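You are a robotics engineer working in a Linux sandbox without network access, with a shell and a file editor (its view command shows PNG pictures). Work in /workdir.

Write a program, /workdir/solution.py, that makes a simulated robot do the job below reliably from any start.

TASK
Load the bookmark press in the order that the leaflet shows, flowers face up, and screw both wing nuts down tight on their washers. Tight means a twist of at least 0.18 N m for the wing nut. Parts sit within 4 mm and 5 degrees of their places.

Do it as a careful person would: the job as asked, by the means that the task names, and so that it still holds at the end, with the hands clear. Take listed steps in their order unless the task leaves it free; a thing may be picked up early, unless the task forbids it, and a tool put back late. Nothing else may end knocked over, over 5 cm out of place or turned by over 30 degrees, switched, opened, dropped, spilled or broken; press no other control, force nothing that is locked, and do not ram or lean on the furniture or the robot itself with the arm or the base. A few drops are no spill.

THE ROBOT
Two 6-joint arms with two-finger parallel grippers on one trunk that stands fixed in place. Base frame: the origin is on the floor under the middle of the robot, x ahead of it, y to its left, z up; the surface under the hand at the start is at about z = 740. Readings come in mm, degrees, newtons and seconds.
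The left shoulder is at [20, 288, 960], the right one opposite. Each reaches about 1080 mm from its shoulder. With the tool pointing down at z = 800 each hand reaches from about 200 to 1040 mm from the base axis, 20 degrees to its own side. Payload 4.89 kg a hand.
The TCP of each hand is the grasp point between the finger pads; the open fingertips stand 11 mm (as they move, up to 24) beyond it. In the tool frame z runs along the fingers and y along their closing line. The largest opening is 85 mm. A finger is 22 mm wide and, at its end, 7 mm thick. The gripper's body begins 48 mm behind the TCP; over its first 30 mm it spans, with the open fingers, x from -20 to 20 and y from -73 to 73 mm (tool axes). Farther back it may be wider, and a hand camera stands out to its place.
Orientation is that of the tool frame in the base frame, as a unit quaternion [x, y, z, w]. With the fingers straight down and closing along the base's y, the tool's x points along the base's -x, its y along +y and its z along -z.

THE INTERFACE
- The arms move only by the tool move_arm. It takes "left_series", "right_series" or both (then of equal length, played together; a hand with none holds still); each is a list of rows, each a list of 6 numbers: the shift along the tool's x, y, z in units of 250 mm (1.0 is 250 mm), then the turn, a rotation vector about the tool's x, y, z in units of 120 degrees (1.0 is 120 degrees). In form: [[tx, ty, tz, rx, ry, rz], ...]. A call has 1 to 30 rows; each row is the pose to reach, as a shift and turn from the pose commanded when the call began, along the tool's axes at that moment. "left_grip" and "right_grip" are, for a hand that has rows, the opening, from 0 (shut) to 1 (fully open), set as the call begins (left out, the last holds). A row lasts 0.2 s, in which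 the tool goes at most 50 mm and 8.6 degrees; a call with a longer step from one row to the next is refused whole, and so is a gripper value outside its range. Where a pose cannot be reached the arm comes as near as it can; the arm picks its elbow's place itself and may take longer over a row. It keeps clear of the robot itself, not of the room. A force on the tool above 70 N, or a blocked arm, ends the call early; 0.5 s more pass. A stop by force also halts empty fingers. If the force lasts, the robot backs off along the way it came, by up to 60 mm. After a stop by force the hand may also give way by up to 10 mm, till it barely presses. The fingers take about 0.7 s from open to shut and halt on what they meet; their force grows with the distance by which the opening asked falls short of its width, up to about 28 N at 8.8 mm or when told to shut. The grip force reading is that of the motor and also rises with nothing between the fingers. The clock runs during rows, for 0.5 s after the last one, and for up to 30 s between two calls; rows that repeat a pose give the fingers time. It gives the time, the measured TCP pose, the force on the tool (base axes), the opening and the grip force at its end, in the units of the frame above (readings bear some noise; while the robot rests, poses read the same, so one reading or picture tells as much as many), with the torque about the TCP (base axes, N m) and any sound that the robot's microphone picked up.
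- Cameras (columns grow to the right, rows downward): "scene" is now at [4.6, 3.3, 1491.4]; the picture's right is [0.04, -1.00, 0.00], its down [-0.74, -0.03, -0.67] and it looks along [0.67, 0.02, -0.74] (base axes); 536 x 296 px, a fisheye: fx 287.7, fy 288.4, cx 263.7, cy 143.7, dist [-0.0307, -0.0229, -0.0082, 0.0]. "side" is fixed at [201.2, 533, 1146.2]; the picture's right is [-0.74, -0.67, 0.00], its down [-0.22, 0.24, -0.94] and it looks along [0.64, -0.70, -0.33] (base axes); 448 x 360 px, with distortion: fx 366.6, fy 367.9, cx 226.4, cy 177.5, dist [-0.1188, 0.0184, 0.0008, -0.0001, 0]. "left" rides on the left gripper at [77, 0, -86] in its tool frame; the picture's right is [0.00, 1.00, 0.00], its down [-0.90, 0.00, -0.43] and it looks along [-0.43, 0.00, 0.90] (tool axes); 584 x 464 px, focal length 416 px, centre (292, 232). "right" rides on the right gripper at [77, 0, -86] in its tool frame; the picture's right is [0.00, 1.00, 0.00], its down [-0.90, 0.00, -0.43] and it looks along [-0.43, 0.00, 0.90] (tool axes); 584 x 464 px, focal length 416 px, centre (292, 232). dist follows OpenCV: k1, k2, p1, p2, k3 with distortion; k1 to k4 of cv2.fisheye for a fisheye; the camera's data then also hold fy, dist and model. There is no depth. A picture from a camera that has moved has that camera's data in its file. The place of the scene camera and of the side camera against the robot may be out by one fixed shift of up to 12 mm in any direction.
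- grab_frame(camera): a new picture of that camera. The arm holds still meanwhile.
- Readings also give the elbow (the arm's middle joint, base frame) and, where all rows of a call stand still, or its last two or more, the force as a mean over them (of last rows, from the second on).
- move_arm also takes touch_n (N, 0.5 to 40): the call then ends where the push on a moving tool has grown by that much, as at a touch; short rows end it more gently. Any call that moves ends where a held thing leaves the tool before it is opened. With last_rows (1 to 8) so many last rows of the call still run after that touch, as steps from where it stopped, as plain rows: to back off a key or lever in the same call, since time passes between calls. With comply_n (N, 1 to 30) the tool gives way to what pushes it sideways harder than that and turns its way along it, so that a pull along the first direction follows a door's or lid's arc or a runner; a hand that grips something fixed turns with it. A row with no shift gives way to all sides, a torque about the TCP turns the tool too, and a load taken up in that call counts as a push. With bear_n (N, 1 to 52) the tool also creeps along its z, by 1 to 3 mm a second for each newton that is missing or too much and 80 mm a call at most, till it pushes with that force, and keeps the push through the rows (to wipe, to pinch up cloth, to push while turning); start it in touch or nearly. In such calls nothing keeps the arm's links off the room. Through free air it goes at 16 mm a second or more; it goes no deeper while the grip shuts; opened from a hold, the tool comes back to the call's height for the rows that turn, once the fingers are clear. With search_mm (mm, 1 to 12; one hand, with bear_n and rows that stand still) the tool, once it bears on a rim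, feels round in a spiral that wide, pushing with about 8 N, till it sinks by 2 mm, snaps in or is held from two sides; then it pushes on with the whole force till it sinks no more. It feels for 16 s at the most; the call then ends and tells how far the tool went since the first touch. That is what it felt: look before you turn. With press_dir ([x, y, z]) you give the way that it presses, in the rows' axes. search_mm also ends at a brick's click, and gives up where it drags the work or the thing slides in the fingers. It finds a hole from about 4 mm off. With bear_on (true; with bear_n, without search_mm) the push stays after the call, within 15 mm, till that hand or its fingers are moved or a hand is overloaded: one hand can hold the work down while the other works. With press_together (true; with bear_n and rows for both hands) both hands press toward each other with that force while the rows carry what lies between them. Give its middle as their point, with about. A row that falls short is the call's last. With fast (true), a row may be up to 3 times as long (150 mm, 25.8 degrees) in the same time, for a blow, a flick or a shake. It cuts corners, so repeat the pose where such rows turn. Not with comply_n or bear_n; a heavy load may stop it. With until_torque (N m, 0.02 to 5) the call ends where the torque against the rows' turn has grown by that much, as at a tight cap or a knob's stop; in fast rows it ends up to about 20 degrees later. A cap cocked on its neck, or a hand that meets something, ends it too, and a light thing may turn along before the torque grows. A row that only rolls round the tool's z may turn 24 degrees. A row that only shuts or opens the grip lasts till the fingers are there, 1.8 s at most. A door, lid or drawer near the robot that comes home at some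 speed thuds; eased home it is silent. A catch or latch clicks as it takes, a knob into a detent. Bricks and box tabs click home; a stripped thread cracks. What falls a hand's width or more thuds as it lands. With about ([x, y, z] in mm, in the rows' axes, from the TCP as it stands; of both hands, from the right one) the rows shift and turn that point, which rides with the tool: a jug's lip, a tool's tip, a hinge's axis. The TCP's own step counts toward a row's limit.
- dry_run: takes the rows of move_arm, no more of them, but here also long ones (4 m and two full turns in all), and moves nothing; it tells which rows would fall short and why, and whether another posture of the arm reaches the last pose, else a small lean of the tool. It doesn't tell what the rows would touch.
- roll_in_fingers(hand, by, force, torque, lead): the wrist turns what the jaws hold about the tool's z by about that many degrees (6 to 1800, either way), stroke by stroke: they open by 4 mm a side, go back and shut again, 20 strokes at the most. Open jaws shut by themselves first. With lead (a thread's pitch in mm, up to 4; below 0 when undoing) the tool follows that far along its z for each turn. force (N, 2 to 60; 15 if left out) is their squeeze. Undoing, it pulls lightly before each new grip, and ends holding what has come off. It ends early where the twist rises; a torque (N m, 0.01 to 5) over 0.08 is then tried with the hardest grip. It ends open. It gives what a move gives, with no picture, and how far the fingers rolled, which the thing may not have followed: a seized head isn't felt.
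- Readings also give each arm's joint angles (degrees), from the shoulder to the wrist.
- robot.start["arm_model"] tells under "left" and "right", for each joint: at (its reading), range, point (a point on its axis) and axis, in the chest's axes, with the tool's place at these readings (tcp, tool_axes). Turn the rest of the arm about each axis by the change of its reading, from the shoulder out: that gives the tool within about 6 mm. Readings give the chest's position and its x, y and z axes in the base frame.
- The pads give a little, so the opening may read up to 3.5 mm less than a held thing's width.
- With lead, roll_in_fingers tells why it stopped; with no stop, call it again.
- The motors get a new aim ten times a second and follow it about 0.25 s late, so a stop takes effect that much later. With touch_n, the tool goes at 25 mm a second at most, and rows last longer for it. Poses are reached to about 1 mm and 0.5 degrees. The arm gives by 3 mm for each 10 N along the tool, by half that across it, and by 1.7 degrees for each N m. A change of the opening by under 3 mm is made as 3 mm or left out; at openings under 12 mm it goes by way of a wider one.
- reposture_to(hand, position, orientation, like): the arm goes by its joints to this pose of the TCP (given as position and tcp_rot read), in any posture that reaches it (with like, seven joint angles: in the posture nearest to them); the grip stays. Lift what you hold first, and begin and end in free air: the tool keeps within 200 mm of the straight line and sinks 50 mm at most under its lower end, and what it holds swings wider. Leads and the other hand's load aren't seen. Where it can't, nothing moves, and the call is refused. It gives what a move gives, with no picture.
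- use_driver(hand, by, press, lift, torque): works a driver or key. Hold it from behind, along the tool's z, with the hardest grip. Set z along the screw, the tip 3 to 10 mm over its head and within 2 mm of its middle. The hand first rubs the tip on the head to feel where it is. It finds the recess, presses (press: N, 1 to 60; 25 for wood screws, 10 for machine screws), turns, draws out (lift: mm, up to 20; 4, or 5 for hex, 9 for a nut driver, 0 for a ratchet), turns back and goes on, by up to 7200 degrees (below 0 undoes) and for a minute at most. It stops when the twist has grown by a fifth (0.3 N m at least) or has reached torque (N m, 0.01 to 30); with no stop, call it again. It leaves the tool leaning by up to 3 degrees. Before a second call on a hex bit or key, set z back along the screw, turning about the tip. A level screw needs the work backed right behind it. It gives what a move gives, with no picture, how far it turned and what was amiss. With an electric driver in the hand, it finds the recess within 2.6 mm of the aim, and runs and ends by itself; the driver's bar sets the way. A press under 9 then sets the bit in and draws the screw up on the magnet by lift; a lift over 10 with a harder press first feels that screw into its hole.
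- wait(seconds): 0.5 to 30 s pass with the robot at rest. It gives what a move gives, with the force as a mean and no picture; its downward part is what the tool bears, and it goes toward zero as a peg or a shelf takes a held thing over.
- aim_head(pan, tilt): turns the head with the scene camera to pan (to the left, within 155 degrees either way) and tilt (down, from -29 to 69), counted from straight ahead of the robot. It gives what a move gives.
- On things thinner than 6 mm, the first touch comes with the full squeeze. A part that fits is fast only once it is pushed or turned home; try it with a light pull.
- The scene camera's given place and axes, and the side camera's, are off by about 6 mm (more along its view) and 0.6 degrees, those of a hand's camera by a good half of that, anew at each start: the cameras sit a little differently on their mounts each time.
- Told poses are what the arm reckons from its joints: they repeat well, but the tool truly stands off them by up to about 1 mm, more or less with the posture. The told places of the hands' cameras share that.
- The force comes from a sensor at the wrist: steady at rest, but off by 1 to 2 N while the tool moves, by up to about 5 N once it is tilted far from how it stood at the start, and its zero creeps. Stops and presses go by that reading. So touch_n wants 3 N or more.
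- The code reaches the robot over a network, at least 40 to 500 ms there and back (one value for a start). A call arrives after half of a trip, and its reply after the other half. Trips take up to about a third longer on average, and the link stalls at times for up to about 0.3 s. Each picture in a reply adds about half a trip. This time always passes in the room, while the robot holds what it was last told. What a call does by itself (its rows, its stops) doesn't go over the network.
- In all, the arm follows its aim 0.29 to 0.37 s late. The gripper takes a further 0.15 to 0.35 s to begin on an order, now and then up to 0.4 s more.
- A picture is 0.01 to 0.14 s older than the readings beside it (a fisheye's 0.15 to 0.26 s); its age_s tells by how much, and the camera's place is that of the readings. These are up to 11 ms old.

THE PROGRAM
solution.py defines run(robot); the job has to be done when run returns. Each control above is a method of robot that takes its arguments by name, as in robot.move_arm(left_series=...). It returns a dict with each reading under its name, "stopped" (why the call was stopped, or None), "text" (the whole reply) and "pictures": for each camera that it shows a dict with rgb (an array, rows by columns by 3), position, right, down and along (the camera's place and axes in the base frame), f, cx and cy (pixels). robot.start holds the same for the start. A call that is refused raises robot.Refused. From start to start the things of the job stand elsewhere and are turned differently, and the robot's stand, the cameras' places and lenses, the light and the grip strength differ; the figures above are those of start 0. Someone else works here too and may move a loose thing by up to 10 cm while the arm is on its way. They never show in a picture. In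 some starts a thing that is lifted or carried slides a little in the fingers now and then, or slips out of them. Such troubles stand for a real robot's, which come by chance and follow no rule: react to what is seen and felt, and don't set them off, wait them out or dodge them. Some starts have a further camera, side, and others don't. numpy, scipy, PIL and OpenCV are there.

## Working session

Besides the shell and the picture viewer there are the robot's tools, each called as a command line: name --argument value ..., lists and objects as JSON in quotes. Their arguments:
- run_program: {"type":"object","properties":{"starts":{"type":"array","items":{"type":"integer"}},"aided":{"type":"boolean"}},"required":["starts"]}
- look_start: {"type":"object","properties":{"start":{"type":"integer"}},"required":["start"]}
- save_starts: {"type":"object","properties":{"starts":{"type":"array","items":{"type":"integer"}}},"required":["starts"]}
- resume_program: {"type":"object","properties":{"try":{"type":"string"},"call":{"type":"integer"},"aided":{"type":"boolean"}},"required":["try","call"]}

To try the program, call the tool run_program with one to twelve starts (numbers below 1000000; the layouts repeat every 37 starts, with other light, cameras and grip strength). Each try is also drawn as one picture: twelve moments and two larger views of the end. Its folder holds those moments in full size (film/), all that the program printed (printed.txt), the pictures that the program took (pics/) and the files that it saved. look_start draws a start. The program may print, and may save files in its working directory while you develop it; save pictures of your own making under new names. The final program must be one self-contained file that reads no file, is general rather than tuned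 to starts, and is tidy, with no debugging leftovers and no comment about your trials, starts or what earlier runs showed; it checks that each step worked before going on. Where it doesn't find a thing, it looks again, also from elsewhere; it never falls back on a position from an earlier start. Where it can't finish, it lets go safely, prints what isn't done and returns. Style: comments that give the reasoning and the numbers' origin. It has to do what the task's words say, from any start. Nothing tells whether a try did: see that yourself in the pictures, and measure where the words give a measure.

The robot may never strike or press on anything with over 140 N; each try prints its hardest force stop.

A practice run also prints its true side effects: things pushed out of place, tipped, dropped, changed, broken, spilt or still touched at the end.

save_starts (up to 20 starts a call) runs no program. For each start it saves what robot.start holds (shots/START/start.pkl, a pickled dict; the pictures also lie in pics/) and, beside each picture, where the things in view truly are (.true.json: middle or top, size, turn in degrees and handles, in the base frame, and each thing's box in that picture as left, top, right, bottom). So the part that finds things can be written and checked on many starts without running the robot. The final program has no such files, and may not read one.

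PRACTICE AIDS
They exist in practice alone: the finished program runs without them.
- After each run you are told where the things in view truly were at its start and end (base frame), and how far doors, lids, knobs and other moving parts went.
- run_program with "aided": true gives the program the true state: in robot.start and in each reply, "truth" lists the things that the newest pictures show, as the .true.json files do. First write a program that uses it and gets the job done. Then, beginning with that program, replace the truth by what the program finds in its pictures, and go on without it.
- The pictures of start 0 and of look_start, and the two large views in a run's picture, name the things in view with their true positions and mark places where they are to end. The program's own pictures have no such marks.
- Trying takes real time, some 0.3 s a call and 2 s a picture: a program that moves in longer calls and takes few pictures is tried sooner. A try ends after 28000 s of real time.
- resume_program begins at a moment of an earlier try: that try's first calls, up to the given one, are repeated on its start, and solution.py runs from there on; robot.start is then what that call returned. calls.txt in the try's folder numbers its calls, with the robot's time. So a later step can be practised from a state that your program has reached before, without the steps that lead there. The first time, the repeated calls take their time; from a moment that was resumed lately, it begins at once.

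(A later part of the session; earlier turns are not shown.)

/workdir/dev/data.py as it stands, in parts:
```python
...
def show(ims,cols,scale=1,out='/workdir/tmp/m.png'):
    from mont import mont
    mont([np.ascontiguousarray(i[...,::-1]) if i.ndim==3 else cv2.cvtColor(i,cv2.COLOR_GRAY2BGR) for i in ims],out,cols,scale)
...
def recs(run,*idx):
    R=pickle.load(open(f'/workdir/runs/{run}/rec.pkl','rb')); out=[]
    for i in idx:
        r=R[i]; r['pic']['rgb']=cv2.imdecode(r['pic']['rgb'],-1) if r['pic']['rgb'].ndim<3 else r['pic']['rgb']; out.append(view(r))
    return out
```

```bash
cd /workdir; cat dev/data.py; grep -n -A22 "^def studs_show" src/b_vision.py; ls runs/030_start122/pics | head -50
```

```text
import sys,pickle,glob,json,types,numpy as np,cv2
np.set_printoptions(precision=2,suppress=True,linewidth=200)
S=types.ModuleType('S')
def load(parts=None):
    for f in sorted(glob.glob('/workdir/src/*.py')):
        exec(compile(open(f).read(),f,'exec'),S.__dict__)
load()
KIND={'press base':'base','cover card':'card','top board':'board','thick washer':'washer','wing nut':'nut','white blotter':'white','pink blotter':'pink','blue blotter':'blue','green blotter':'green'}
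class FH:
    def __init__(s,side,tcp,gap,table=740.,mount=None,colour=None):
        s.side=side; s.position=np.array(tcp,float); s.gap=gap; s.table=table; s.mount_error=np.zeros(6) if mount is None else mount; s.table_colour=colour
        s.root=np.array([60,420 if side=='left' else -420,960.])
def view(r):
    v=S.View(FH(r['side'],r['tcp'],r['gap'],r['table'],r['mount'],r.get('colour')),r['pic']); v.name=r['name']; v.truth=r.get('truth'); v.rec=r; return v
def rec(run): return [view(r) for r in pickle.load(open(glob.glob(f'/workdir/runs/{run}/rec.pkl')[0],'rb'))]
def alltruth(vs):
    T={(t['name'],tuple(t['centre'])):t for v in vs for t in (v.truth or []) if 'yaw' in t}
    return [(KIND[t['name']],np.array(t['centre']),t['yaw']) for t in T.values() if t['name'] in KIND]
def startviews(s):
    from truth import things
    st=pickle.load(open(f'/workdir/shots/{s}/start.pkl','rb')); out=[]
    for side in('left','right'):
        v=S.View(FH(side,st[side+'_position'],85),st['pictures'][side]); v.name='start'; v.truth=things(s); out.append(v)
    return out
RUNS=['007_start3','007_start4','008_start1','008_start5','008_start8','008_start16','008_start21','008_start34']
def show(ims,cols,scale=1,out='/workdir/tmp/m.png'):
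    from mont import mont
    mont([np.ascontiguousarray(i[...,::-1]) if i.ndim==3 else cv2.cvtColor(i,cv2.COLOR_GRAY2BGR) for i in ims],out,cols,scale)
def rec(run):
    out=[];col={}
    for r in pickle.load(open(f'/workdir/runs/{run}/rec.pkl','rb')):
        if r.get('colour') is None: r['colour']=col.get(r['side'])
        v=view(r); col[r['side']]=v.hand.table_colour; out.append(v)
    return out
def crec(run):
    M=pickle.load(open('/workdir/dev/mounts.pkl','rb')); return [view(dict(v.rec,mount=M[run,v.hand.side])) for v in rec(run)]
def ortho(v,c,yaw,z,hx,hy,p=0.2):
    g=S.grid((-hx,-hy),(hx+.01,hy+.01),p)@np.array([S.unit(yaw),S.unit(yaw+90)])+c[:2]
    return S.read_at(v.rgb,v.project(S.at_height(g,z)),cv2.INTER_CUBIC)
PAL=np.array([[90,90,90],[40,40,40],[80,30,0],[255,255,255],[255,130,200],[60,120,255],[60,220,60],[170,100,40],[240,200,120],[140,50,20],[255,220,0],[0,255,255],[0,0,0]],np.uint8)
def rec(run):
    out=[];col={}
    for r in pickle.load(open(f'/workdir/runs/{run}/rec.pkl','rb')):
        if r['pic']['rgb'].ndim<3: r['pic']['rgb']=cv2.imdecode(r['pic']['rgb'],-1)
        if r.get('colour') is None: r['colour']=col.get(r['side'])
        v=view(r); col[r['side']]=v.hand.table_colour; out.append(v)
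    return out
def recs(run,*idx):
    R=pickle.load(open(f'/workdir/runs/{run}/rec.pkl','rb')); out=[]
    for i in idx:
        r=R[i]; r['pic']['rgb']=cv2.imdecode(r['pic']['rgb'],-1) if r['pic']['rgb'].ndim<3 else r['pic']['rgb']; out.append(view(r))
    return out
350:def studs_show(view, slab):
351-    """Whether bare metal stands out of this slab at both holes."""
352-    for x in (STUD_SPAN, -STUD_SPAN):
353-        height = min(view.table + STUD_TOP - slab.top, 20)
354-        shank = slab.world(line_edge((x, 0, 0), (x, 0, height), 9)[0] + [0, 0, SIZE[slab.kind][2]])
355-        if not view.sees(shank).all():
356-            return False
357-        if view.shows(shank, "nut", "white", "table", "shade", "washer").mean() < 0.5:
358-            return False
359-    return True
360-
361-
362-@functools.cache
363-def slab_kernel(angle, pitch):
364-    """Weights for a slab's colour: wanted just inside its outline, unwanted just outside. The
365-    two ends count as much as the two long sides."""
366-    local = grid((-102, -102), (103, 103), pitch) @ np.array([unit(angle), unit(angle + 90)]).T
367-    beyond = np.moveaxis(np.abs(local) - [LENGTH / 2, WIDTH / 2], -1, 0)
368-    kernel = 0
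369-    for across, along in (beyond, beyond[::-1]):
370-        for low, high, weight in ((-9, -1, 0.5), (2, 9, -0.5)):
371-            band = (low < across) & (across < high) & (along < 0)
372-            kernel = kernel + band * weight / band.sum()
000_left.json
000_left.png
000_right.json
000_right.png
000_scene.json
000_scene.png
000_side.json
000_side.png
003_left.json
003_left.png
006_left.json
006_left.png
008_left.json
008_left.png
011_left.json
011_left.png
018_left.json
018_left.png
020_left.json
020_left.png
023_left.json
023_left.png
025_left.json
025_left.png
029_left.json
029_left.png
031_left.json
031_left.png
035_right.json
035_right.png
038_right.json
038_right.png
040_right.json
040_right.png
043_right.json
043_right.png
050_right.json
050_right.png
052_right.json
052_right.png
055_right.json
055_right.png
057_right.json
057_right.png
061_right.json
061_right.png
063_right.json
063_right.png
066_right.json
066_right.png
```

```bash
cd /workdir; cat src/b_vision.py
```

```text
# ---------------------------------------------------------------------------------------------
# Seeing
# ---------------------------------------------------------------------------------------------
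# Colours as (log G, log R/G, log B/G) less the same of the table top. Taken so, they hold under
# any lamp and camera: the two ratios to about 0.03, the brightness to about 0.2.
COLOURS = {"table": (0, 0, 0), "shade": (-0.55, 0, 0), "rest": (-1.05, 0.33, -0.22),
           "white": (0.57, -0.07, 0.11), "pink": (0.14, 0.24, 0.22), "blue": (0.24, -0.36, 0.35),
           "green": (0.33, -0.28, -0.17), "card": (-0.21, 0.21, -0.25),
           "board": (0.14, 0.14, -0.22), "base": (-0.44, 0.28, -0.37),
           "washer": (-0.3, 0.23, -0.86), "nut": (-0.1, -0.08, 0.19), "dark": (-1.5, -0.08, 0.15)}
ALIKE = {"card": ("card", "board", "base"), "board": ("board", "card"), "base": ("base", "card"),
         "white": ("white", "nut")}    # what light and shade may turn a colour into
METAL = ("nut", "white", "dark")       # bare steel, as it mirrors the room
COLOUR_SPREAD = np.array([0.2, 0.05, 0.06], np.float32)
WORK_AREA = np.array([[570.0, -680.0], [1130.0, 420.0]])    # the table as far as the hands reach
HUB_TOP, HUB_RADIUS, BORE_RADIUS = 9.0, 6.5, 3.2            # the wing nut's flat top
STUD_END_RADIUS = 2.1


class Thing:
    """A part where it was seen: place is [x, y, z, roll, pitch, yaw] of its underside's middle."""

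    def __init__(self, kind, place, quality=1.0):
        self.kind, self.place, self.quality = kind, np.array(place, float), quality

    xy = property(lambda self: self.place[:2])
    z = property(lambda self: self.place[2])
    yaw = property(lambda self: self.place[5])
    top = property(lambda self: self.place[2] + SIZE[self.kind][2])

    def world(self, local):
        """Points that are given in the part's own frame."""
        return np.asarray(local, float) @ turn_of(self.place).T + self.place[:3]

    def corners(self):
        half = np.array([*SIZE[self.kind][:2], 0]) / 2
        return self.world(box_corners(-half, half + [0, 0, self.top - self.z]))

    def distance(self, points):
        """Level distance of points from the part's outline; below 0 inside."""
        way = np.asarray(points)[..., :2] - self.xy
        if self.kind in ("washer", "stud"):
            return np.linalg.norm(way, axis=-1) - SIZE[self.kind][0] / 2
        beyond = np.abs(way @ np.column_stack([unit(self.yaw), unit(self.yaw + 90)]))
        beyond = beyond - np.array(SIZE[self.kind][:2]) / 2
        return np.linalg.norm(np.maximum(beyond, 0), axis=-1) + np.minimum(beyond.max(-1), 0)

    def clearance(self, points):
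        """How near these points come to the part, or to the space under it."""
        return np.hypot(np.maximum(self.distance(points), 0),
                        np.maximum(points[:, 2] - self.top, 0)).min()


def turn_of(place):
    return Rotation.from_euler("xyz", place[3:], degrees=True).as_matrix()


def grid(low, high, pitch):
    """Level grid of points, indexed [x, y]."""
    return np.stack(np.meshgrid(np.arange(low[0], high[0], pitch),
                                np.arange(low[1], high[1], pitch), indexing="ij"), -1)


def at_height(xy, z):
    xy = np.asarray(xy, float)
    return np.concatenate([xy, np.full(xy.shape[:-1] + (1,), z)], -1)


def box_corners(low, high):
    return np.array(list(itertools.product(*zip(low, high))), float)


def read_at(image, pixels, mode=cv2.INTER_LINEAR):
    """The image's values at an array of pixels of any shape; 0 outside the picture."""
    pixels = np.clip(pixels, -9, 9999).astype(np.float32)
    rows = pixels if pixels.ndim == 3 else pixels.reshape(-1, 1, 2)
    return cv2.remap(image, rows, None, mode).reshape(pixels.shape[:-1] + image.shape[2:])


def tones_of(rgb):
    logs = np.log(cv2.GaussianBlur(rgb.astype(np.float32), (0, 0), 0.8) + 4)
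    return np.dstack([logs[..., 1], logs[..., 0] - logs[..., 1], logs[..., 2] - logs[..., 1]])


class View:
    """A hand camera's picture, with the camera's place corrected by the hand's calibration."""

    def __init__(self, hand, picture):
        self.hand, self.rgb = hand, np.ascontiguousarray(picture["rgb"][..., :3])
        self.focal = picture["f"]
        self.centre = np.array([picture["cx"], picture["cy"]]) - 0.5
        self.table, self.tcp = hand.table, hand.position.copy()
        # The camera's axes come with one more digit than the tool's quaternion.
        told = np.column_stack([picture["right"], picture["down"], picture["along"]])
        self.tool_axes = Rotation.from_matrix(told).as_matrix() @ CAMERA_AXES.T
        self.mount(hand.mount_error)
        self.clear = np.ones(self.rgb.shape[:2], np.uint8)    # pixels that the fingers don't hide
        half, tip = hand.gap / 2, tip_length(hand.gap)
        pad = box_corners((-12, half - 1, tip - 40), (12, half + 8.5, tip + 1))
        link = box_corners((-16, half + 1, tip - 62), (16, half + 22, tip - 30))
        knuckle = box_corners((-20, half + 5, tip - 75), (20, half + 45, tip - 55))
        for side in (1, -1):
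            self.hide(self.tcp + np.vstack([pad, link, knuckle]) * [1, side, 1] @ self.tool_axes.T)
        self._classify()

    def mount(self, error):
        nominal = self.tool_axes @ CAMERA_AXES
        self.position = self.tcp + self.tool_axes @ CAMERA_AT + nominal @ error[:3]
        self.axes = nominal @ Rotation.from_rotvec(error[3:], degrees=True).as_matrix()

    def anew(self):
        """The same view, with what has been learnt since about the camera and the table."""
        self.table = self.hand.table
        self.mount(self.hand.mount_error)
        return self

    def project(self, points):
        local = (np.asarray(points) - self.position) @ self.axes
        return local[..., :2] / np.maximum(local[..., 2:], 1.0) * self.focal + self.centre

    def on_plane(self, pixels, z):
        """Where the rays of these pixels meet the level plane at height z."""
        flat = (np.asarray(pixels, float) - self.centre) / self.focal
        rays = np.concatenate([flat, np.ones_like(flat[..., :1])], -1) @ self.axes.T
        return self.position + rays * (z - self.position[2]) / np.minimum(rays[..., 2:], -0.05)

    def lay(self, thing, z):
        """Slide a part along its line of sight to the height at which it is known to lie."""
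        thing.place[:3] = self.on_plane(self.project(thing.place[:3]), z)
        return thing

    def hide(self, points):
        """Count the pixels behind the hull of these points as unseen."""
        pixels = np.clip(self.project(points), -5000, 5000).astype(np.int32)
        cv2.fillConvexPoly(self.clear, cv2.convexHull(pixels), 0)

    def sees(self, points):
        return read_at(self.clear, self.project(points), cv2.INTER_NEAREST) > 0

    def _classify(self):
        """Take the colours against the table's, and name each pixel after the nearest."""
        tones = tones_of(self.rgb)
        spots = at_height(grid(*WORK_AREA, 4), self.table)
        samples = read_at(tones, self.project(spots))[self.sees(spots)]
        colour = self.hand.table_colour
        if colour is None:
            # The first view is of the table's middle, where the commonest hue is its own.
            count, *edges = np.histogram2d(samples[:, 1], samples[:, 2], 100, [[-1, 1]] * 2)
            best = np.unravel_index(ndimage.gaussian_filter(count, 1).argmax(), count.shape)
            colour = np.array([0, edges[0][best[0]] + 0.01, edges[1][best[1]] + 0.01])
        for _ in range(2):
            alike = samples[np.abs(samples[:, 1:] - colour[1:]).max(1) < 0.04]
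            if len(alike) > 100:
                colour = np.array([np.percentile(alike[:, 0], 60), *np.median(alike[:, 1:], 0)])
        if self.hand.table_colour is None:
            self.hand.table_colour = colour
        # The exposure changes by up to a quarter between pictures; more than that is shade.
        colour[0] = np.clip(colour[0], *(self.hand.table_colour[0] + np.array([-0.25, 0.25])))
        self.tones = tones - colour.astype(np.float32)
        scaled = self.tones / COLOUR_SPREAD
        centres = np.array(list(COLOURS.values()), np.float32) / COLOUR_SPREAD
        self.labels = ((centres ** 2).sum(1) - 2 * scaled @ centres.T).argmin(-1).astype(np.uint8)
        # Edges are sought in hue above all, as shade has none of its own.
        linear = cv2.GaussianBlur(self.rgb.astype(np.float32), (0, 0), 0.7)
        linear /= np.exp(colour[0] + np.array([colour[1], 0, colour[2]])).astype(np.float32)
        self.contrast = np.dstack([linear.mean(2) * 0.7, (linear[..., 0] - linear[..., 1]) * 2,
                                   (linear[..., 2] - linear[..., 1]) * 2])

    def shows(self, points, *names):
        """Whether each point is in sight and has one of these colours."""
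        labels = read_at(self.labels, self.project(points), cv2.INTER_NEAREST)
        return np.isin(labels, [list(COLOURS).index(name) for name in names]) & self.sees(points)

    def tone(self, points):
        return read_at(self.tones, self.project(points))

    def ground(self, z, pitch):
        """A grid at height z over the part of the work area that is in the picture."""
        rows, columns = self.clear.shape
        corners = self.on_plane(box_corners((0, 0), (columns, rows)), z)[:, :2]
        low = np.clip(corners.min(0), WORK_AREA[0], WORK_AREA[1] - 10)
        return at_height(grid(low, np.clip(corners.max(0), low + 10, WORK_AREA[1]), pitch), z)


# An outline gives, for an eye in the part's own frame, a list of edges: (points, tangents).
def line_edge(start, end, count):
    start, end = np.array(start, float), np.array(end, float)
    return np.linspace(start, end, count), np.tile(end - start, (count, 1))


def ring_edge(middle, radius, count, angles=(0, 360)):
    angles = np.radians(np.linspace(*angles, count, endpoint=False))
    spokes = np.column_stack([np.cos(angles), np.sin(angles), np.zeros(count)])
    return np.array(middle) + radius * spokes, np.cross([0, 0, 1], spokes)


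def slab_outline(kind, count=6, stack=0.0):
    """The first so many of: two long sides, two short sides, two holes. A side that faces the eye
    ends at its lower edge, or at that of the stack under it. Wood has its edges rounded off."""
    thickness, bevel = SIZE[kind][2], {"base": 0.35, "board": 0.25}.get(kind, 0.1)

    def outline(eye):
        x, y = LENGTH / 2 - bevel, WIDTH / 2 - bevel
        edges = []
        for sign in (1, -1):
            z = bevel - stack if sign * eye[1] > y else thickness - bevel
            edges.append(line_edge((4 - x, sign * y, z), (x - 4, sign * y, z), 44))
        for sign in (1, -1):
            z = bevel - stack if sign * eye[0] > x else thickness - bevel
            edges.append(line_edge((sign * x, 4 - y, z), (sign * x, y - 4, z), 20))
        for sign in (1, -1):
            edges.append(ring_edge((sign * STUD_SPAN, 0, thickness), HOLE_RADIUS, 20))
        return edges[:count]
    return outline


def washer_outline(_eye):
    """The rim of the top face, which is rounded off by 0.3 mm; the side is too dark to tell."""
    return [ring_edge((0, 0, SIZE["washer"][2]), SIZE["washer"][0] / 2 - 0.3, 48)]


def held_washer_outline(eye):
    """Against a lit background a washer shows its whole silhouette, and its 8 mm bore."""
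    radius, top, near = SIZE["washer"][0] / 2 - 0.2, SIZE["washer"][2], heading(eye)
    return [ring_edge((0, 0, top - 0.3), radius, 16, (near + 125, near + 240)),
            ring_edge((0, 0, 0.4), radius, 16, (near - 55, near + 60)),
            ring_edge((0, 0, top), 4.2, 24)]


def nut_outline(_eye):
    """The hub's top with its bore, and the flanks of the flat tops of the two wings."""
    height = SIZE["nut"][2]
    wings = [line_edge((11.5 * end, 1.4 * side, height), (16 * end, 1.4 * side, height), 5)
             for end in (1, -1) for side in (1, -1)]
    return [ring_edge((0, 0, HUB_TOP), BORE_RADIUS, 24), ring_edge((0, 0, HUB_TOP), HUB_RADIUS, 24),
            tuple(np.vstack(part) for part in zip(*wings))]


def stud_outline(eye):
    """A stud from above: the outer and the inner edge of the chamfer at its end. On the eye's side
    the outer edge runs into the shank."""
    away = heading(eye) + 180
    return [ring_edge((0, 0, STUD_TOP - 1), SIZE["stud"][0] / 2, 28, (away - 115, away + 115)),
            ring_edge((0, 0, STUD_TOP), STUD_END_RADIUS, 20)]


def flanks_outline(lowest):
    """A stud from aside: its two flanks from this height up, and its flat end."""
    def outline(eye):
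        feet = [SIZE["stud"][0] / 2 * unit(heading(eye) + side) for side in (90, -90)]
        return [*(line_edge((*foot, lowest), (*foot, STUD_TOP - 2), 16) for foot in feet),
                ring_edge((0, 0, STUD_TOP), STUD_END_RADIUS, 20)]
    return outline


def fit_outline(view, outline, place, free, reaches):
    """Shift and turn an outline (the numbers of place that are listed in free) onto the edges in
    the picture, sought within fewer and fewer pixels. Returns the place, and for each of the
    outline's edges the share that is in sight and the share of that which was found."""
    place, free = np.array(place, float), list(free)

    def pixels_of(points, values):
        place[free] = values
        return view.project(points @ turn_of(place).T + place[:3])

    for reach in reaches:
        edges = outline(turn_of(place).T @ (view.position - place[:3]))
        points, tangents = (np.vstack(part) for part in zip(*edges))
        start = place[free]
        pixels = pixels_of(points, start)
        normals = (pixels_of(points + 0.01 * tangents, start) - pixels) @ [[0, 1], [-1, 0]]
        normals /= np.linalg.norm(normals, axis=1, keepdims=True) + 1e-9
        steps = np.arange(-reach - 1, reach + 1.1, 0.5)
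        lines = pixels[:, None] + normals[:, None] * steps[:, None]
        clear = ndimage.minimum_filter1d(read_at(view.clear, lines, cv2.INTER_NEAREST), 9) > 0
        seen = clear[:, len(steps) // 2]
        profile = read_at(view.contrast, lines, cv2.INTER_CUBIC)
        slope = np.linalg.norm(profile[:, 2:] - profile[:, :-2], axis=2) * clear[:, 1:-1]
        best, each = slope[:, 1:-1].argmax(1) + 1, np.arange(len(points))
        before, peak, after = (slope[each, best + k] for k in (-1, 0, 1))
        # The grain of a picture makes slopes of up to 0.03.
        found = seen & (peak >= np.maximum(before, after)) & (peak > 0.035)
        shift = steps[best + 1] + 0.25 * (before - after) / (before - 2 * peak + after - 1e-9)

        def misses(values):
            return ((pixels_of(points, values) - pixels) * normals).sum(1) - shift

        if found.sum() < 3 * len(free):
            found[:] = False
            break
        # The weak pull toward the start settles whatever the visible edges leave open.
        place[free] = least_squares(
            lambda values: np.append(misses(values)[found], 0.03 * (values - start)), start,
            loss="cauchy", f_scale=max(0.7, reach / 5), max_nfev=15).x
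        found &= np.abs(misses(place[free])) < 1.0
    cuts = np.cumsum([len(edge[0]) for edge in edges])[:-1]
    seen = np.array([part.mean() for part in np.split(seen, cuts)])
    found = np.array([part.mean() for part in np.split(found, cuts)])
    return place, seen, found / np.maximum(seen, 1e-6)


def peaks(score, least, apart):
    """Indices of the local maxima of at least this score, best first."""
    spots = np.argwhere((score >= least) & (score == ndimage.maximum_filter(score, apart)))
    return sorted(map(tuple, spots), key=lambda spot: -score[spot])


def distinct(things, apart):
    """Of things that were seen at one place, the best."""
    kept = []
    for thing in sorted(things, key=lambda thing: -thing.quality):
        if all(np.linalg.norm(thing.xy - other.xy) > apart for other in kept):
            kept.append(thing)
    return kept


def face_of(view, slab):
    """The kind that a slab's top face looks like, and whether it bears flowers or carving."""
    local = grid((-84, -24), (85, 25), 3)
    points = slab.world(at_height(local, SIZE[slab.kind][2]))
    x, y = np.abs(local[..., 0]), np.abs(local[..., 1])
    tones, seen = view.tone(points) / COLOUR_SPREAD, view.sees(points)
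    margin, middle = seen & (y > 17), seen & (x < 50) & (y < 10)
    if min(margin.sum(), middle.sum()) < 40:
        return None, False
    tone = np.median(tones[margin], 0)
    share = (np.linalg.norm(tones[middle] - tone, axis=1) > 2.2).mean()
    adorned = share > 0.2
    # Card and board are much alike in colour, but only the board is carved.
    names = [name for name in COLOURS if name not in (("card", "base") if adorned else ("board",))]
    kind = min(names, key=lambda name: np.linalg.norm(tone - COLOURS[name] / COLOUR_SPREAD))
    return kind, adorned


def holes_show(view, slab):
    """Whether a hole is in sight, and all those in sight are dark against the slab."""
    verdicts = []
    for x in (STUD_SPAN, -STUD_SPAN):
        inner, outer = (slab.world(ring_edge((x, 0, SIZE[slab.kind][2]), radius, 12)[0])
                        for radius in (1.5, 8))
        if view.sees(outer).all():
            darker = np.median(view.tone(outer)[:, 0]) - view.tone(inner)[:, 0].mean()
            coloured = view.shows(outer, *ALIKE.get(slab.kind, [slab.kind])).mean()
            verdicts.append(darker > 0.4 and coloured > 0.8)
    return bool(verdicts) and all(verdicts)


def studs_show(view, slab):
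    """Whether bare metal stands out of this slab at both holes."""
    for x in (STUD_SPAN, -STUD_SPAN):
        height = min(view.table + STUD_TOP - slab.top, 20)
        shank = slab.world(line_edge((x, 0, 0), (x, 0, height), 9)[0] + [0, 0, SIZE[slab.kind][2]])
        if not view.sees(shank).all():
            return False
        if view.shows(shank, "nut", "white", "table", "shade", "washer").mean() < 0.5:
            return False
    return True


@functools.cache
def slab_kernel(angle, pitch):
    """Weights for a slab's colour: wanted just inside its outline, unwanted just outside. The
    two ends count as much as the two long sides."""
    local = grid((-102, -102), (103, 103), pitch) @ np.array([unit(angle), unit(angle + 90)]).T
    beyond = np.moveaxis(np.abs(local) - [LENGTH / 2, WIDTH / 2], -1, 0)
    kernel = 0
    for across, along in (beyond, beyond[::-1]):
        for low, high, weight in ((-9, -1, 0.5), (2, 9, -0.5)):
            band = (low < across) & (across < high) & (along < 0)
            kernel = kernel + band * weight / band.sum()
    return kernel.astype(np.float32)


def guess_slabs(view, kind, underside):
    """Rough places at this height where a patch of a slab's colour and size shows."""
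    thickness, pitch = SIZE[kind][2], 3.0
    ground = view.ground(underside + thickness, pitch)
    mask = view.shows(ground, kind).astype(np.float32)
    if mask.sum() * pitch ** 2 < 0.1 * LENGTH * WIDTH:
        return []
    mask = np.maximum(mask, 0.7 * view.shows(ground, *ALIKE.get(kind, ())), dtype=np.float32)
    angles = range(-90, 90, 4)
    scores = [cv2.filter2D(mask, -1, slab_kernel(angle, pitch), borderType=cv2.BORDER_CONSTANT)
              for angle in angles]
    best = np.argmax(scores, 0)
    return [[*ground[spot][:2], underside, 0, 0, angles[best[spot]]]
            for spot in peaks(np.max(scores, 0), 0.35, 15)[:8]]


def fit_slabs(view, kind, guesses, stack=0.0):
    """The level slabs that show near these places. Their size in the picture tells their height."""
    things = []
    for guess in guesses:
        per_mm = view.focal / np.linalg.norm(guess[:3] - view.position)
        place, seen, found = fit_outline(view, slab_outline(kind, 4, stack), guess, (0, 1, 2, 5),
                                         (6 * per_mm, 3 * per_mm, 3, 2))
        slab, in_sight = Thing(kind, place, (seen * found).mean() + 0.1 * per_mm), seen > 0.3
        if (in_sight[:2].all() and in_sight[2:].any() and found[in_sight].min() > 0.4
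                and abs(slab.z - guess[2]) < 25 and face_of(view, slab)[0] == kind):
            things.append(slab)
    return distinct(things, 30)


def ring_score(image, pitch, rings):
    """Sum of the image's means over rings (inner radius, outer radius, weight) about each pixel."""
    radius = np.linalg.norm(grid((-16, -16), (16.1, 16.1), pitch), axis=-1)
    masks = [((radius >= inner) & (radius < outer), weight) for inner, outer, weight in rings]
    kernel = sum(mask * weight / mask.sum() for mask, weight in masks)
    return cv2.filter2D(image.astype(np.float32), -1, kernel.astype(np.float32))


def find_washers(view, underside):
    """Washers: a ring of brass around a darker bore."""
    ground = view.ground(underside + SIZE["washer"][2], 1.0)
    tone = view.tone(ground)
    # Glints bleach the brass in places, so its lack of blue counts by degrees.
    brass = np.clip((-tone[..., 2] - 0.35) / 0.3, 0, 1) * view.sees(ground)
    bore = ring_score(tone[..., 0], 1.0, [(0, 2.5, -1), (5.5, 9, 1)])
    things = []
    for spot in peaks(ring_score(brass, 1.0, [(4.5, 10, 1), (13, 16, -1)]), 0.35, 15)[:8]:
        per_mm = view.focal / np.linalg.norm(ground[spot] - view.position)
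        guess = [*ground[spot][:2], underside, 0, 0, 0]
        place, seen, found = fit_outline(view, washer_outline, guess, (0, 1), (3 * per_mm, 3, 2))
        middle = np.clip(np.rint(place[:2] - ground[0, 0, :2]), 0, np.array(bore.shape) - 1)
        if seen[0] > 0.5 and found[0] > 0.6 and bore[tuple(middle.astype(int))] > 0.25:
            things.append(Thing("washer", place, seen[0] * found[0] + 0.1 * per_mm))
    return distinct(things, 12)


def wing_heading(view, place):
    """The heading at which the two wing tops stand out most from what lies beside them."""
    angles = np.arange(-90, 90, 3)
    along = np.concatenate([np.arange(11.5, 16.5), -np.arange(11.5, 16.5)])[:, None]

    def shine(aside):
        spots = np.array([place[:2] + along * unit(a) + aside * unit(a + 90) for a in angles])
        tone = view.tone(at_height(spots, place[2] + SIZE["nut"][2]))
        return (tone[..., 0] + 2 * tone[..., 2]).mean(1)

    score = shine(0) - (shine(3.5) + shine(-3.5)) / 2
    return angles[score.argmax()], score.max()


def find_nuts(view, underside):
    """Wing nuts: a ring of bare metal, bluer than the table, around a dark bore."""
    ground = view.ground(underside + HUB_TOP, 1.0)
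    tone = view.tone(ground)
    metal = view.shows(ground, "nut", "white")
    bright = ring_score(tone[..., 0], 1.0, [(0, 2.5, -1), (4, 6, 1)])
    alone = ring_score(metal, 1.0, [(4, 6, 1), (10, 16, -1)])
    things = []
    for spot in peaks(np.minimum(bright, 0.5) * alone * (bright > 0.2), 0.09, 11)[:8]:
        per_mm = view.focal / np.linalg.norm(ground[spot] - view.position)
        place = np.array([*ground[spot][:2], underside, 0, 0, 0])
        place[5], wings = wing_heading(view, place)
        place, seen, found = fit_outline(view, nut_outline, place, (0, 1, 5),
                                         (max(1.5, 1.2 * per_mm), 1.5))
        if wings > 0.2 and seen.min() > 0.45 and found.min() > 0.4 and found.mean() > 0.6:
            things.append(Thing("nut", place, (seen * found).mean() + 0.1 * per_mm))
    return distinct(things, 12)


def find_loose(view, kind):
    """The parts of a kind that lie about, on the table or on the rests."""
    if kind in ("washer", "nut"):
        return (find_washers if kind == "washer" else find_nuts)(view, view.table)
    guesses = guess_slabs(view, kind, view.table + (REST_TOP if kind in SHEETS else 0))
    return [slab for slab in fit_slabs(view, kind, guesses) if holes_show(view, slab)]


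def find_stud(view, stud, within):
    """Where the end of a stud is that the camera looks down on, sought this far from where it is
    thought to be; None if it doesn't show."""
    shifts = at_height(grid((-within, -within), (within + 0.1, within + 0.1), 0.2), 0)

    def values(image, radius, z):
        ring = stud.world(ring_edge((0, 0, z), radius, 32)[0])
        return read_at(image, view.project(ring + shifts.reshape(-1, 1, 3)))

    # The hole far below looks as wide as the stud's end, but it is black and the chamfer isn't.
    lit = np.clip((values(view.tones, 2.6, STUD_TOP - 0.5)[..., 0] + 1.3) / 0.5, 0, 1)
    score = 0
    for radius, z in ((SIZE["stud"][0] / 2, STUD_TOP - 1), (STUD_END_RADIUS, STUD_TOP)):
        step = values(view.contrast, radius + 0.3, z) - values(view.contrast, radius - 0.3, z)
        # The root lets a faint edge all round count for more than a strong piece of one.
        score += (np.sqrt(np.linalg.norm(step, axis=-1)) * (2 * lit - 1)).mean(1)
    score, ends = score.reshape(shifts.shape[:2]), []
    for spot in peaks(score, 0.6 * score.max(), 5)[:4]:
        start = stud.place + np.append(shifts[spot], [0, 0, 0])
        place, _, found = fit_outline(view, stud_outline, start, (0, 1), (1.5, 1.5))
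        debug("stud", (place - stud.place)[:2], found, round(score[spot], 2))
        if found.max() > 0.55:
            ends.append(Thing("stud", place, score[spot] * found.mean()))
    return distinct(ends, 0)[0].xy if ends else None


def find_hub(view, nut):
    """Where the hub of a nut is that the camera looks down on, sought within 5 mm of where it is
    thought to be; None if it doesn't show. The stud's end may fill its bore."""
    ground = at_height(nut.xy + grid((-16, -16), (16.1, 16.1), 0.5), nut.z + HUB_TOP)
    metal = view.shows(ground, *METAL)
    score = ring_score(metal, 0.5, [(3.7, 6, 1), (8.5, 10.5, -1)])[22:-22, 22:-22]
    start = ground[22:, 22:][np.unravel_index(score.argmax(), score.shape)]
    place, _, found = fit_outline(view, lambda _eye: [ring_edge((0, 0, 0), HUB_RADIUS, 40)],
                                  [*start, 0, 0, 0], (0, 1, 2), (3, 2))
    debug("hub", start[:2] - nut.xy, place[:3] - [*nut.xy, nut.z + HUB_TOP], found, round(score.max(), 2))
    return place[:2] if score.max() > 0.4 and found[0] > 0.5 else None


def nut_height(view, nut):
    """How far above this place a nut stands on its stud, from a view at a slant."""
    def metal(radius, height):
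        ring = nut.world(ring_edge((0, 0, HUB_TOP + height), radius, 48)[0])
        return view.shows(ring, *METAL).mean()

    return max(np.arange(-3, 10, 0.5), key=lambda height: metal(HUB_RADIUS - 0.7, height)
               - metal(HUB_RADIUS + 0.7, height))


def refit(view, thing, free, within, outline=None):
    """The part as the view shows it, sought this far from where it should be; None if its edges
    don't show there. Only the numbers of its place that are listed in free may change."""
    outline = (outline or {"washer": washer_outline, "nut": nut_outline}.get(thing.kind)
               or slab_outline(thing.kind))
    per_mm = view.focal / np.linalg.norm(thing.place[:3] - view.position)
    for reach in (1.5, within):
        place, seen, found = fit_outline(view, outline, thing.place, free,
                                         (reach * per_mm, reach * per_mm / 2.5 + 1, 3, 2))
        found = found[seen > 0.25]
        debug("refit", thing.kind, reach, place - thing.place, seen, found)
        # A slab that has slid along its length still shows two of its edges where they were.
        if len(found) and found.mean() > 0.6 and (found > 0.35).sum() >= min(3, len(found)):
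            return Thing(thing.kind, place)
    return None
```

```bash
cd /workdir/dev; python -c "
from data import *
vs=recs('030_start122',28,29,30,31,34,35)
show([v.rgb for v in vs],3,0.9)
"; cat ../src/a_core.py | sed -n 1,120p
```

```text
"""Load a bookmark press as its leaflet shows and screw the wing nuts tight.

The hand cameras find the parts and read the leaflet. The press is set where both hands reach it,
and parts that lie too far off are first brought nearer. Each layer is threaded on the studs with a
stud in sight through its hole. For the nuts one hand holds the press while the other turns.
Whenever a step doesn't check out, the table is looked over anew and the job goes on from there.

Lengths are in mm and angles in degrees, in the base frame unless said otherwise.
"""
import functools
import itertools
from collections import Counter

import cv2
import numpy as np
from scipy import ndimage
from scipy.optimize import least_squares
from scipy.spatial.transform import Rotation

# ---------------------------------------------------------------------------------------------
# The kit, as measured on its parts. Heights count from the table top.
# ---------------------------------------------------------------------------------------------
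TABLE = 740.0                    # as the task gives it; a fingertip's touch refines it per hand
LENGTH, WIDTH = 176.0, 54.0      # base, blotters, cards and top board share one outline
STUD_SPAN = 73.0                 # studs and holes lie this far to either side of the middle
STUD_TOP = 81.0
HOLE_RADIUS = 4.2
REST_TOP, REST_BAR_TOP = 9.0, 7.0    # battens that carry the sheets, and their cross bars
BLOTTERS = ("white", "pink", "blue", "green")
SHEETS = BLOTTERS + ("card",)
SMALL = ("washer", "nut")
SIZE = {**{kind: (LENGTH, WIDTH, 3.9) for kind in SHEETS},
        "board": (LENGTH, WIDTH, 14.0), "base": (LENGTH, WIDTH, 16.0),
        "washer": (22.0, 22.0, 6.0), "nut": (37.0, 16.0, 18.0), "stud": (6.0, 6.0, STUD_TOP),
        "rest": (108.0, 85.0, REST_TOP)}    # the stretch of a rest that belongs to one sheet
GRIP_WIDTH = {**{kind: WIDTH for kind in SIZE}, "washer": 22.0, "nut": 15.5}    # a nut by its hub

# ---------------------------------------------------------------------------------------------
# The robot. Link lengths are those of arm_model, the camera's mount that of the task's text.
# ---------------------------------------------------------------------------------------------
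UPPER_ARM, FOREARM, SIDE_OFFSET, WRIST_LINK, TOOL_LENGTH = 425.0, 392.0, 134.0, 100.0, 242.0
OPEN, FINGER_WIDTH = 85.0, 22.0
DOWN = np.diag([-1.0, 1.0, -1.0])    # tool axes with the fingers down and the camera nearest
CAMERA_AT = np.array([76.8, 0.0, -86.3])
CAMERA_AXES = Rotation.from_euler("ZYX", [90, 0, -25.46], degrees=True).as_matrix()
TRAVEL_Z = TABLE + STUD_TOP + 50     # fingertips (24 below the TCP) clear the studs by 26


def debug(*what):
    print(*what)


class Trouble(Exception):
    """A step went wrong in a way that a fresh look and another go may mend."""


def unit(angle):
    """Level unit vector at this heading."""
    return np.array([np.cos(np.radians(angle)), np.sin(np.radians(angle))])


def heading(vector):
    return np.degrees(np.arctan2(vector[1], vector[0]))


def half_turn(angle):
    """The angle brought into -90..90: every part of the kit looks the same after half a turn."""
    return (angle + 90.0) % 180.0 - 90.0


def tip_length(opening):
    """How far the fingertips stand beyond the TCP; measured by touching the table."""
    return float(np.interp(opening, [0, 10, 22, 40, 54, 66, 85],
                           [23.8, 24.2, 24.1, 22.4, 20.0, 17.4, 10.6]))


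@functools.cache
def skin(opening):
    """Points on the gripper and its camera, in tool axes. The task's text gives the fingers' and
    the body's measures; the links between them and the camera's case are estimates."""
    half, tip = opening / 2, tip_length(opening)
    # Cross sections from the tips back: z, half the width in x, inner and outer y.
    sections = np.array([[tip, 11, half, half + 7], [tip - 33, 11, half, half + 8],
                         [tip - 49, 14, half, half + 31], [-48, 20, 0, half + 31],
                         [-70, 20, 0, max(62, half + 31)], [-90, 38, 0, 66], [-150, 45, 0, 45]])
    points = [(x, y, z) for x in np.linspace(50, 100, 11) for y in np.linspace(-22, 22, 9)
              for z in (-74, -95)]
    for z in np.arange(tip, -150, -5.0):
        wide, inner, outer = (np.interp(-z, -sections[:, 0], sections[:, k]) for k in (1, 2, 3))
        points += [(x, side * y, z) for x in np.linspace(-wide, wide, 7)
                   for y in np.linspace(inner, outer, 8) for side in (1, -1)]
    return np.array(points)


# A pose is [x, y, z, yaw, lean_x, lean_y]: the tool is turned by yaw about the vertical, and then
# leant so that the fingers point toward (lean_x, lean_y) by that many degrees. Blending such
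# poses never winds the last joint the wrong way round.
def make_pose(xy, z, yaw=0.0, lean=(0.0, 0.0)):
    return np.array([xy[0], xy[1], z, yaw, lean[0], lean[1]], float)


def raised(pose, height):
    return pose + [0, 0, height, 0, 0, 0]


def shifted(pose, way):
    return pose + [way[0], way[1], 0, 0, 0, 0]


def axes_of(pose):
    lean = Rotation.from_rotvec([pose[5], -pose[4], 0.0], degrees=True)
    return (lean * Rotation.from_euler("z", pose[3], degrees=True)).as_matrix() @ DOWN


def pose_of(position, axes):
    z = axes[:, 2]
    lean = z[:2] / max(np.hypot(z[0], z[1]), 1e-9) * np.degrees(np.arccos(min(1.0, -z[2])))
    upright = Rotation.from_rotvec([-lean[1], lean[0], 0.0], degrees=True).as_matrix() @ axes
    return np.array([*position, heading(-upright[:, 0]), *lean])
```

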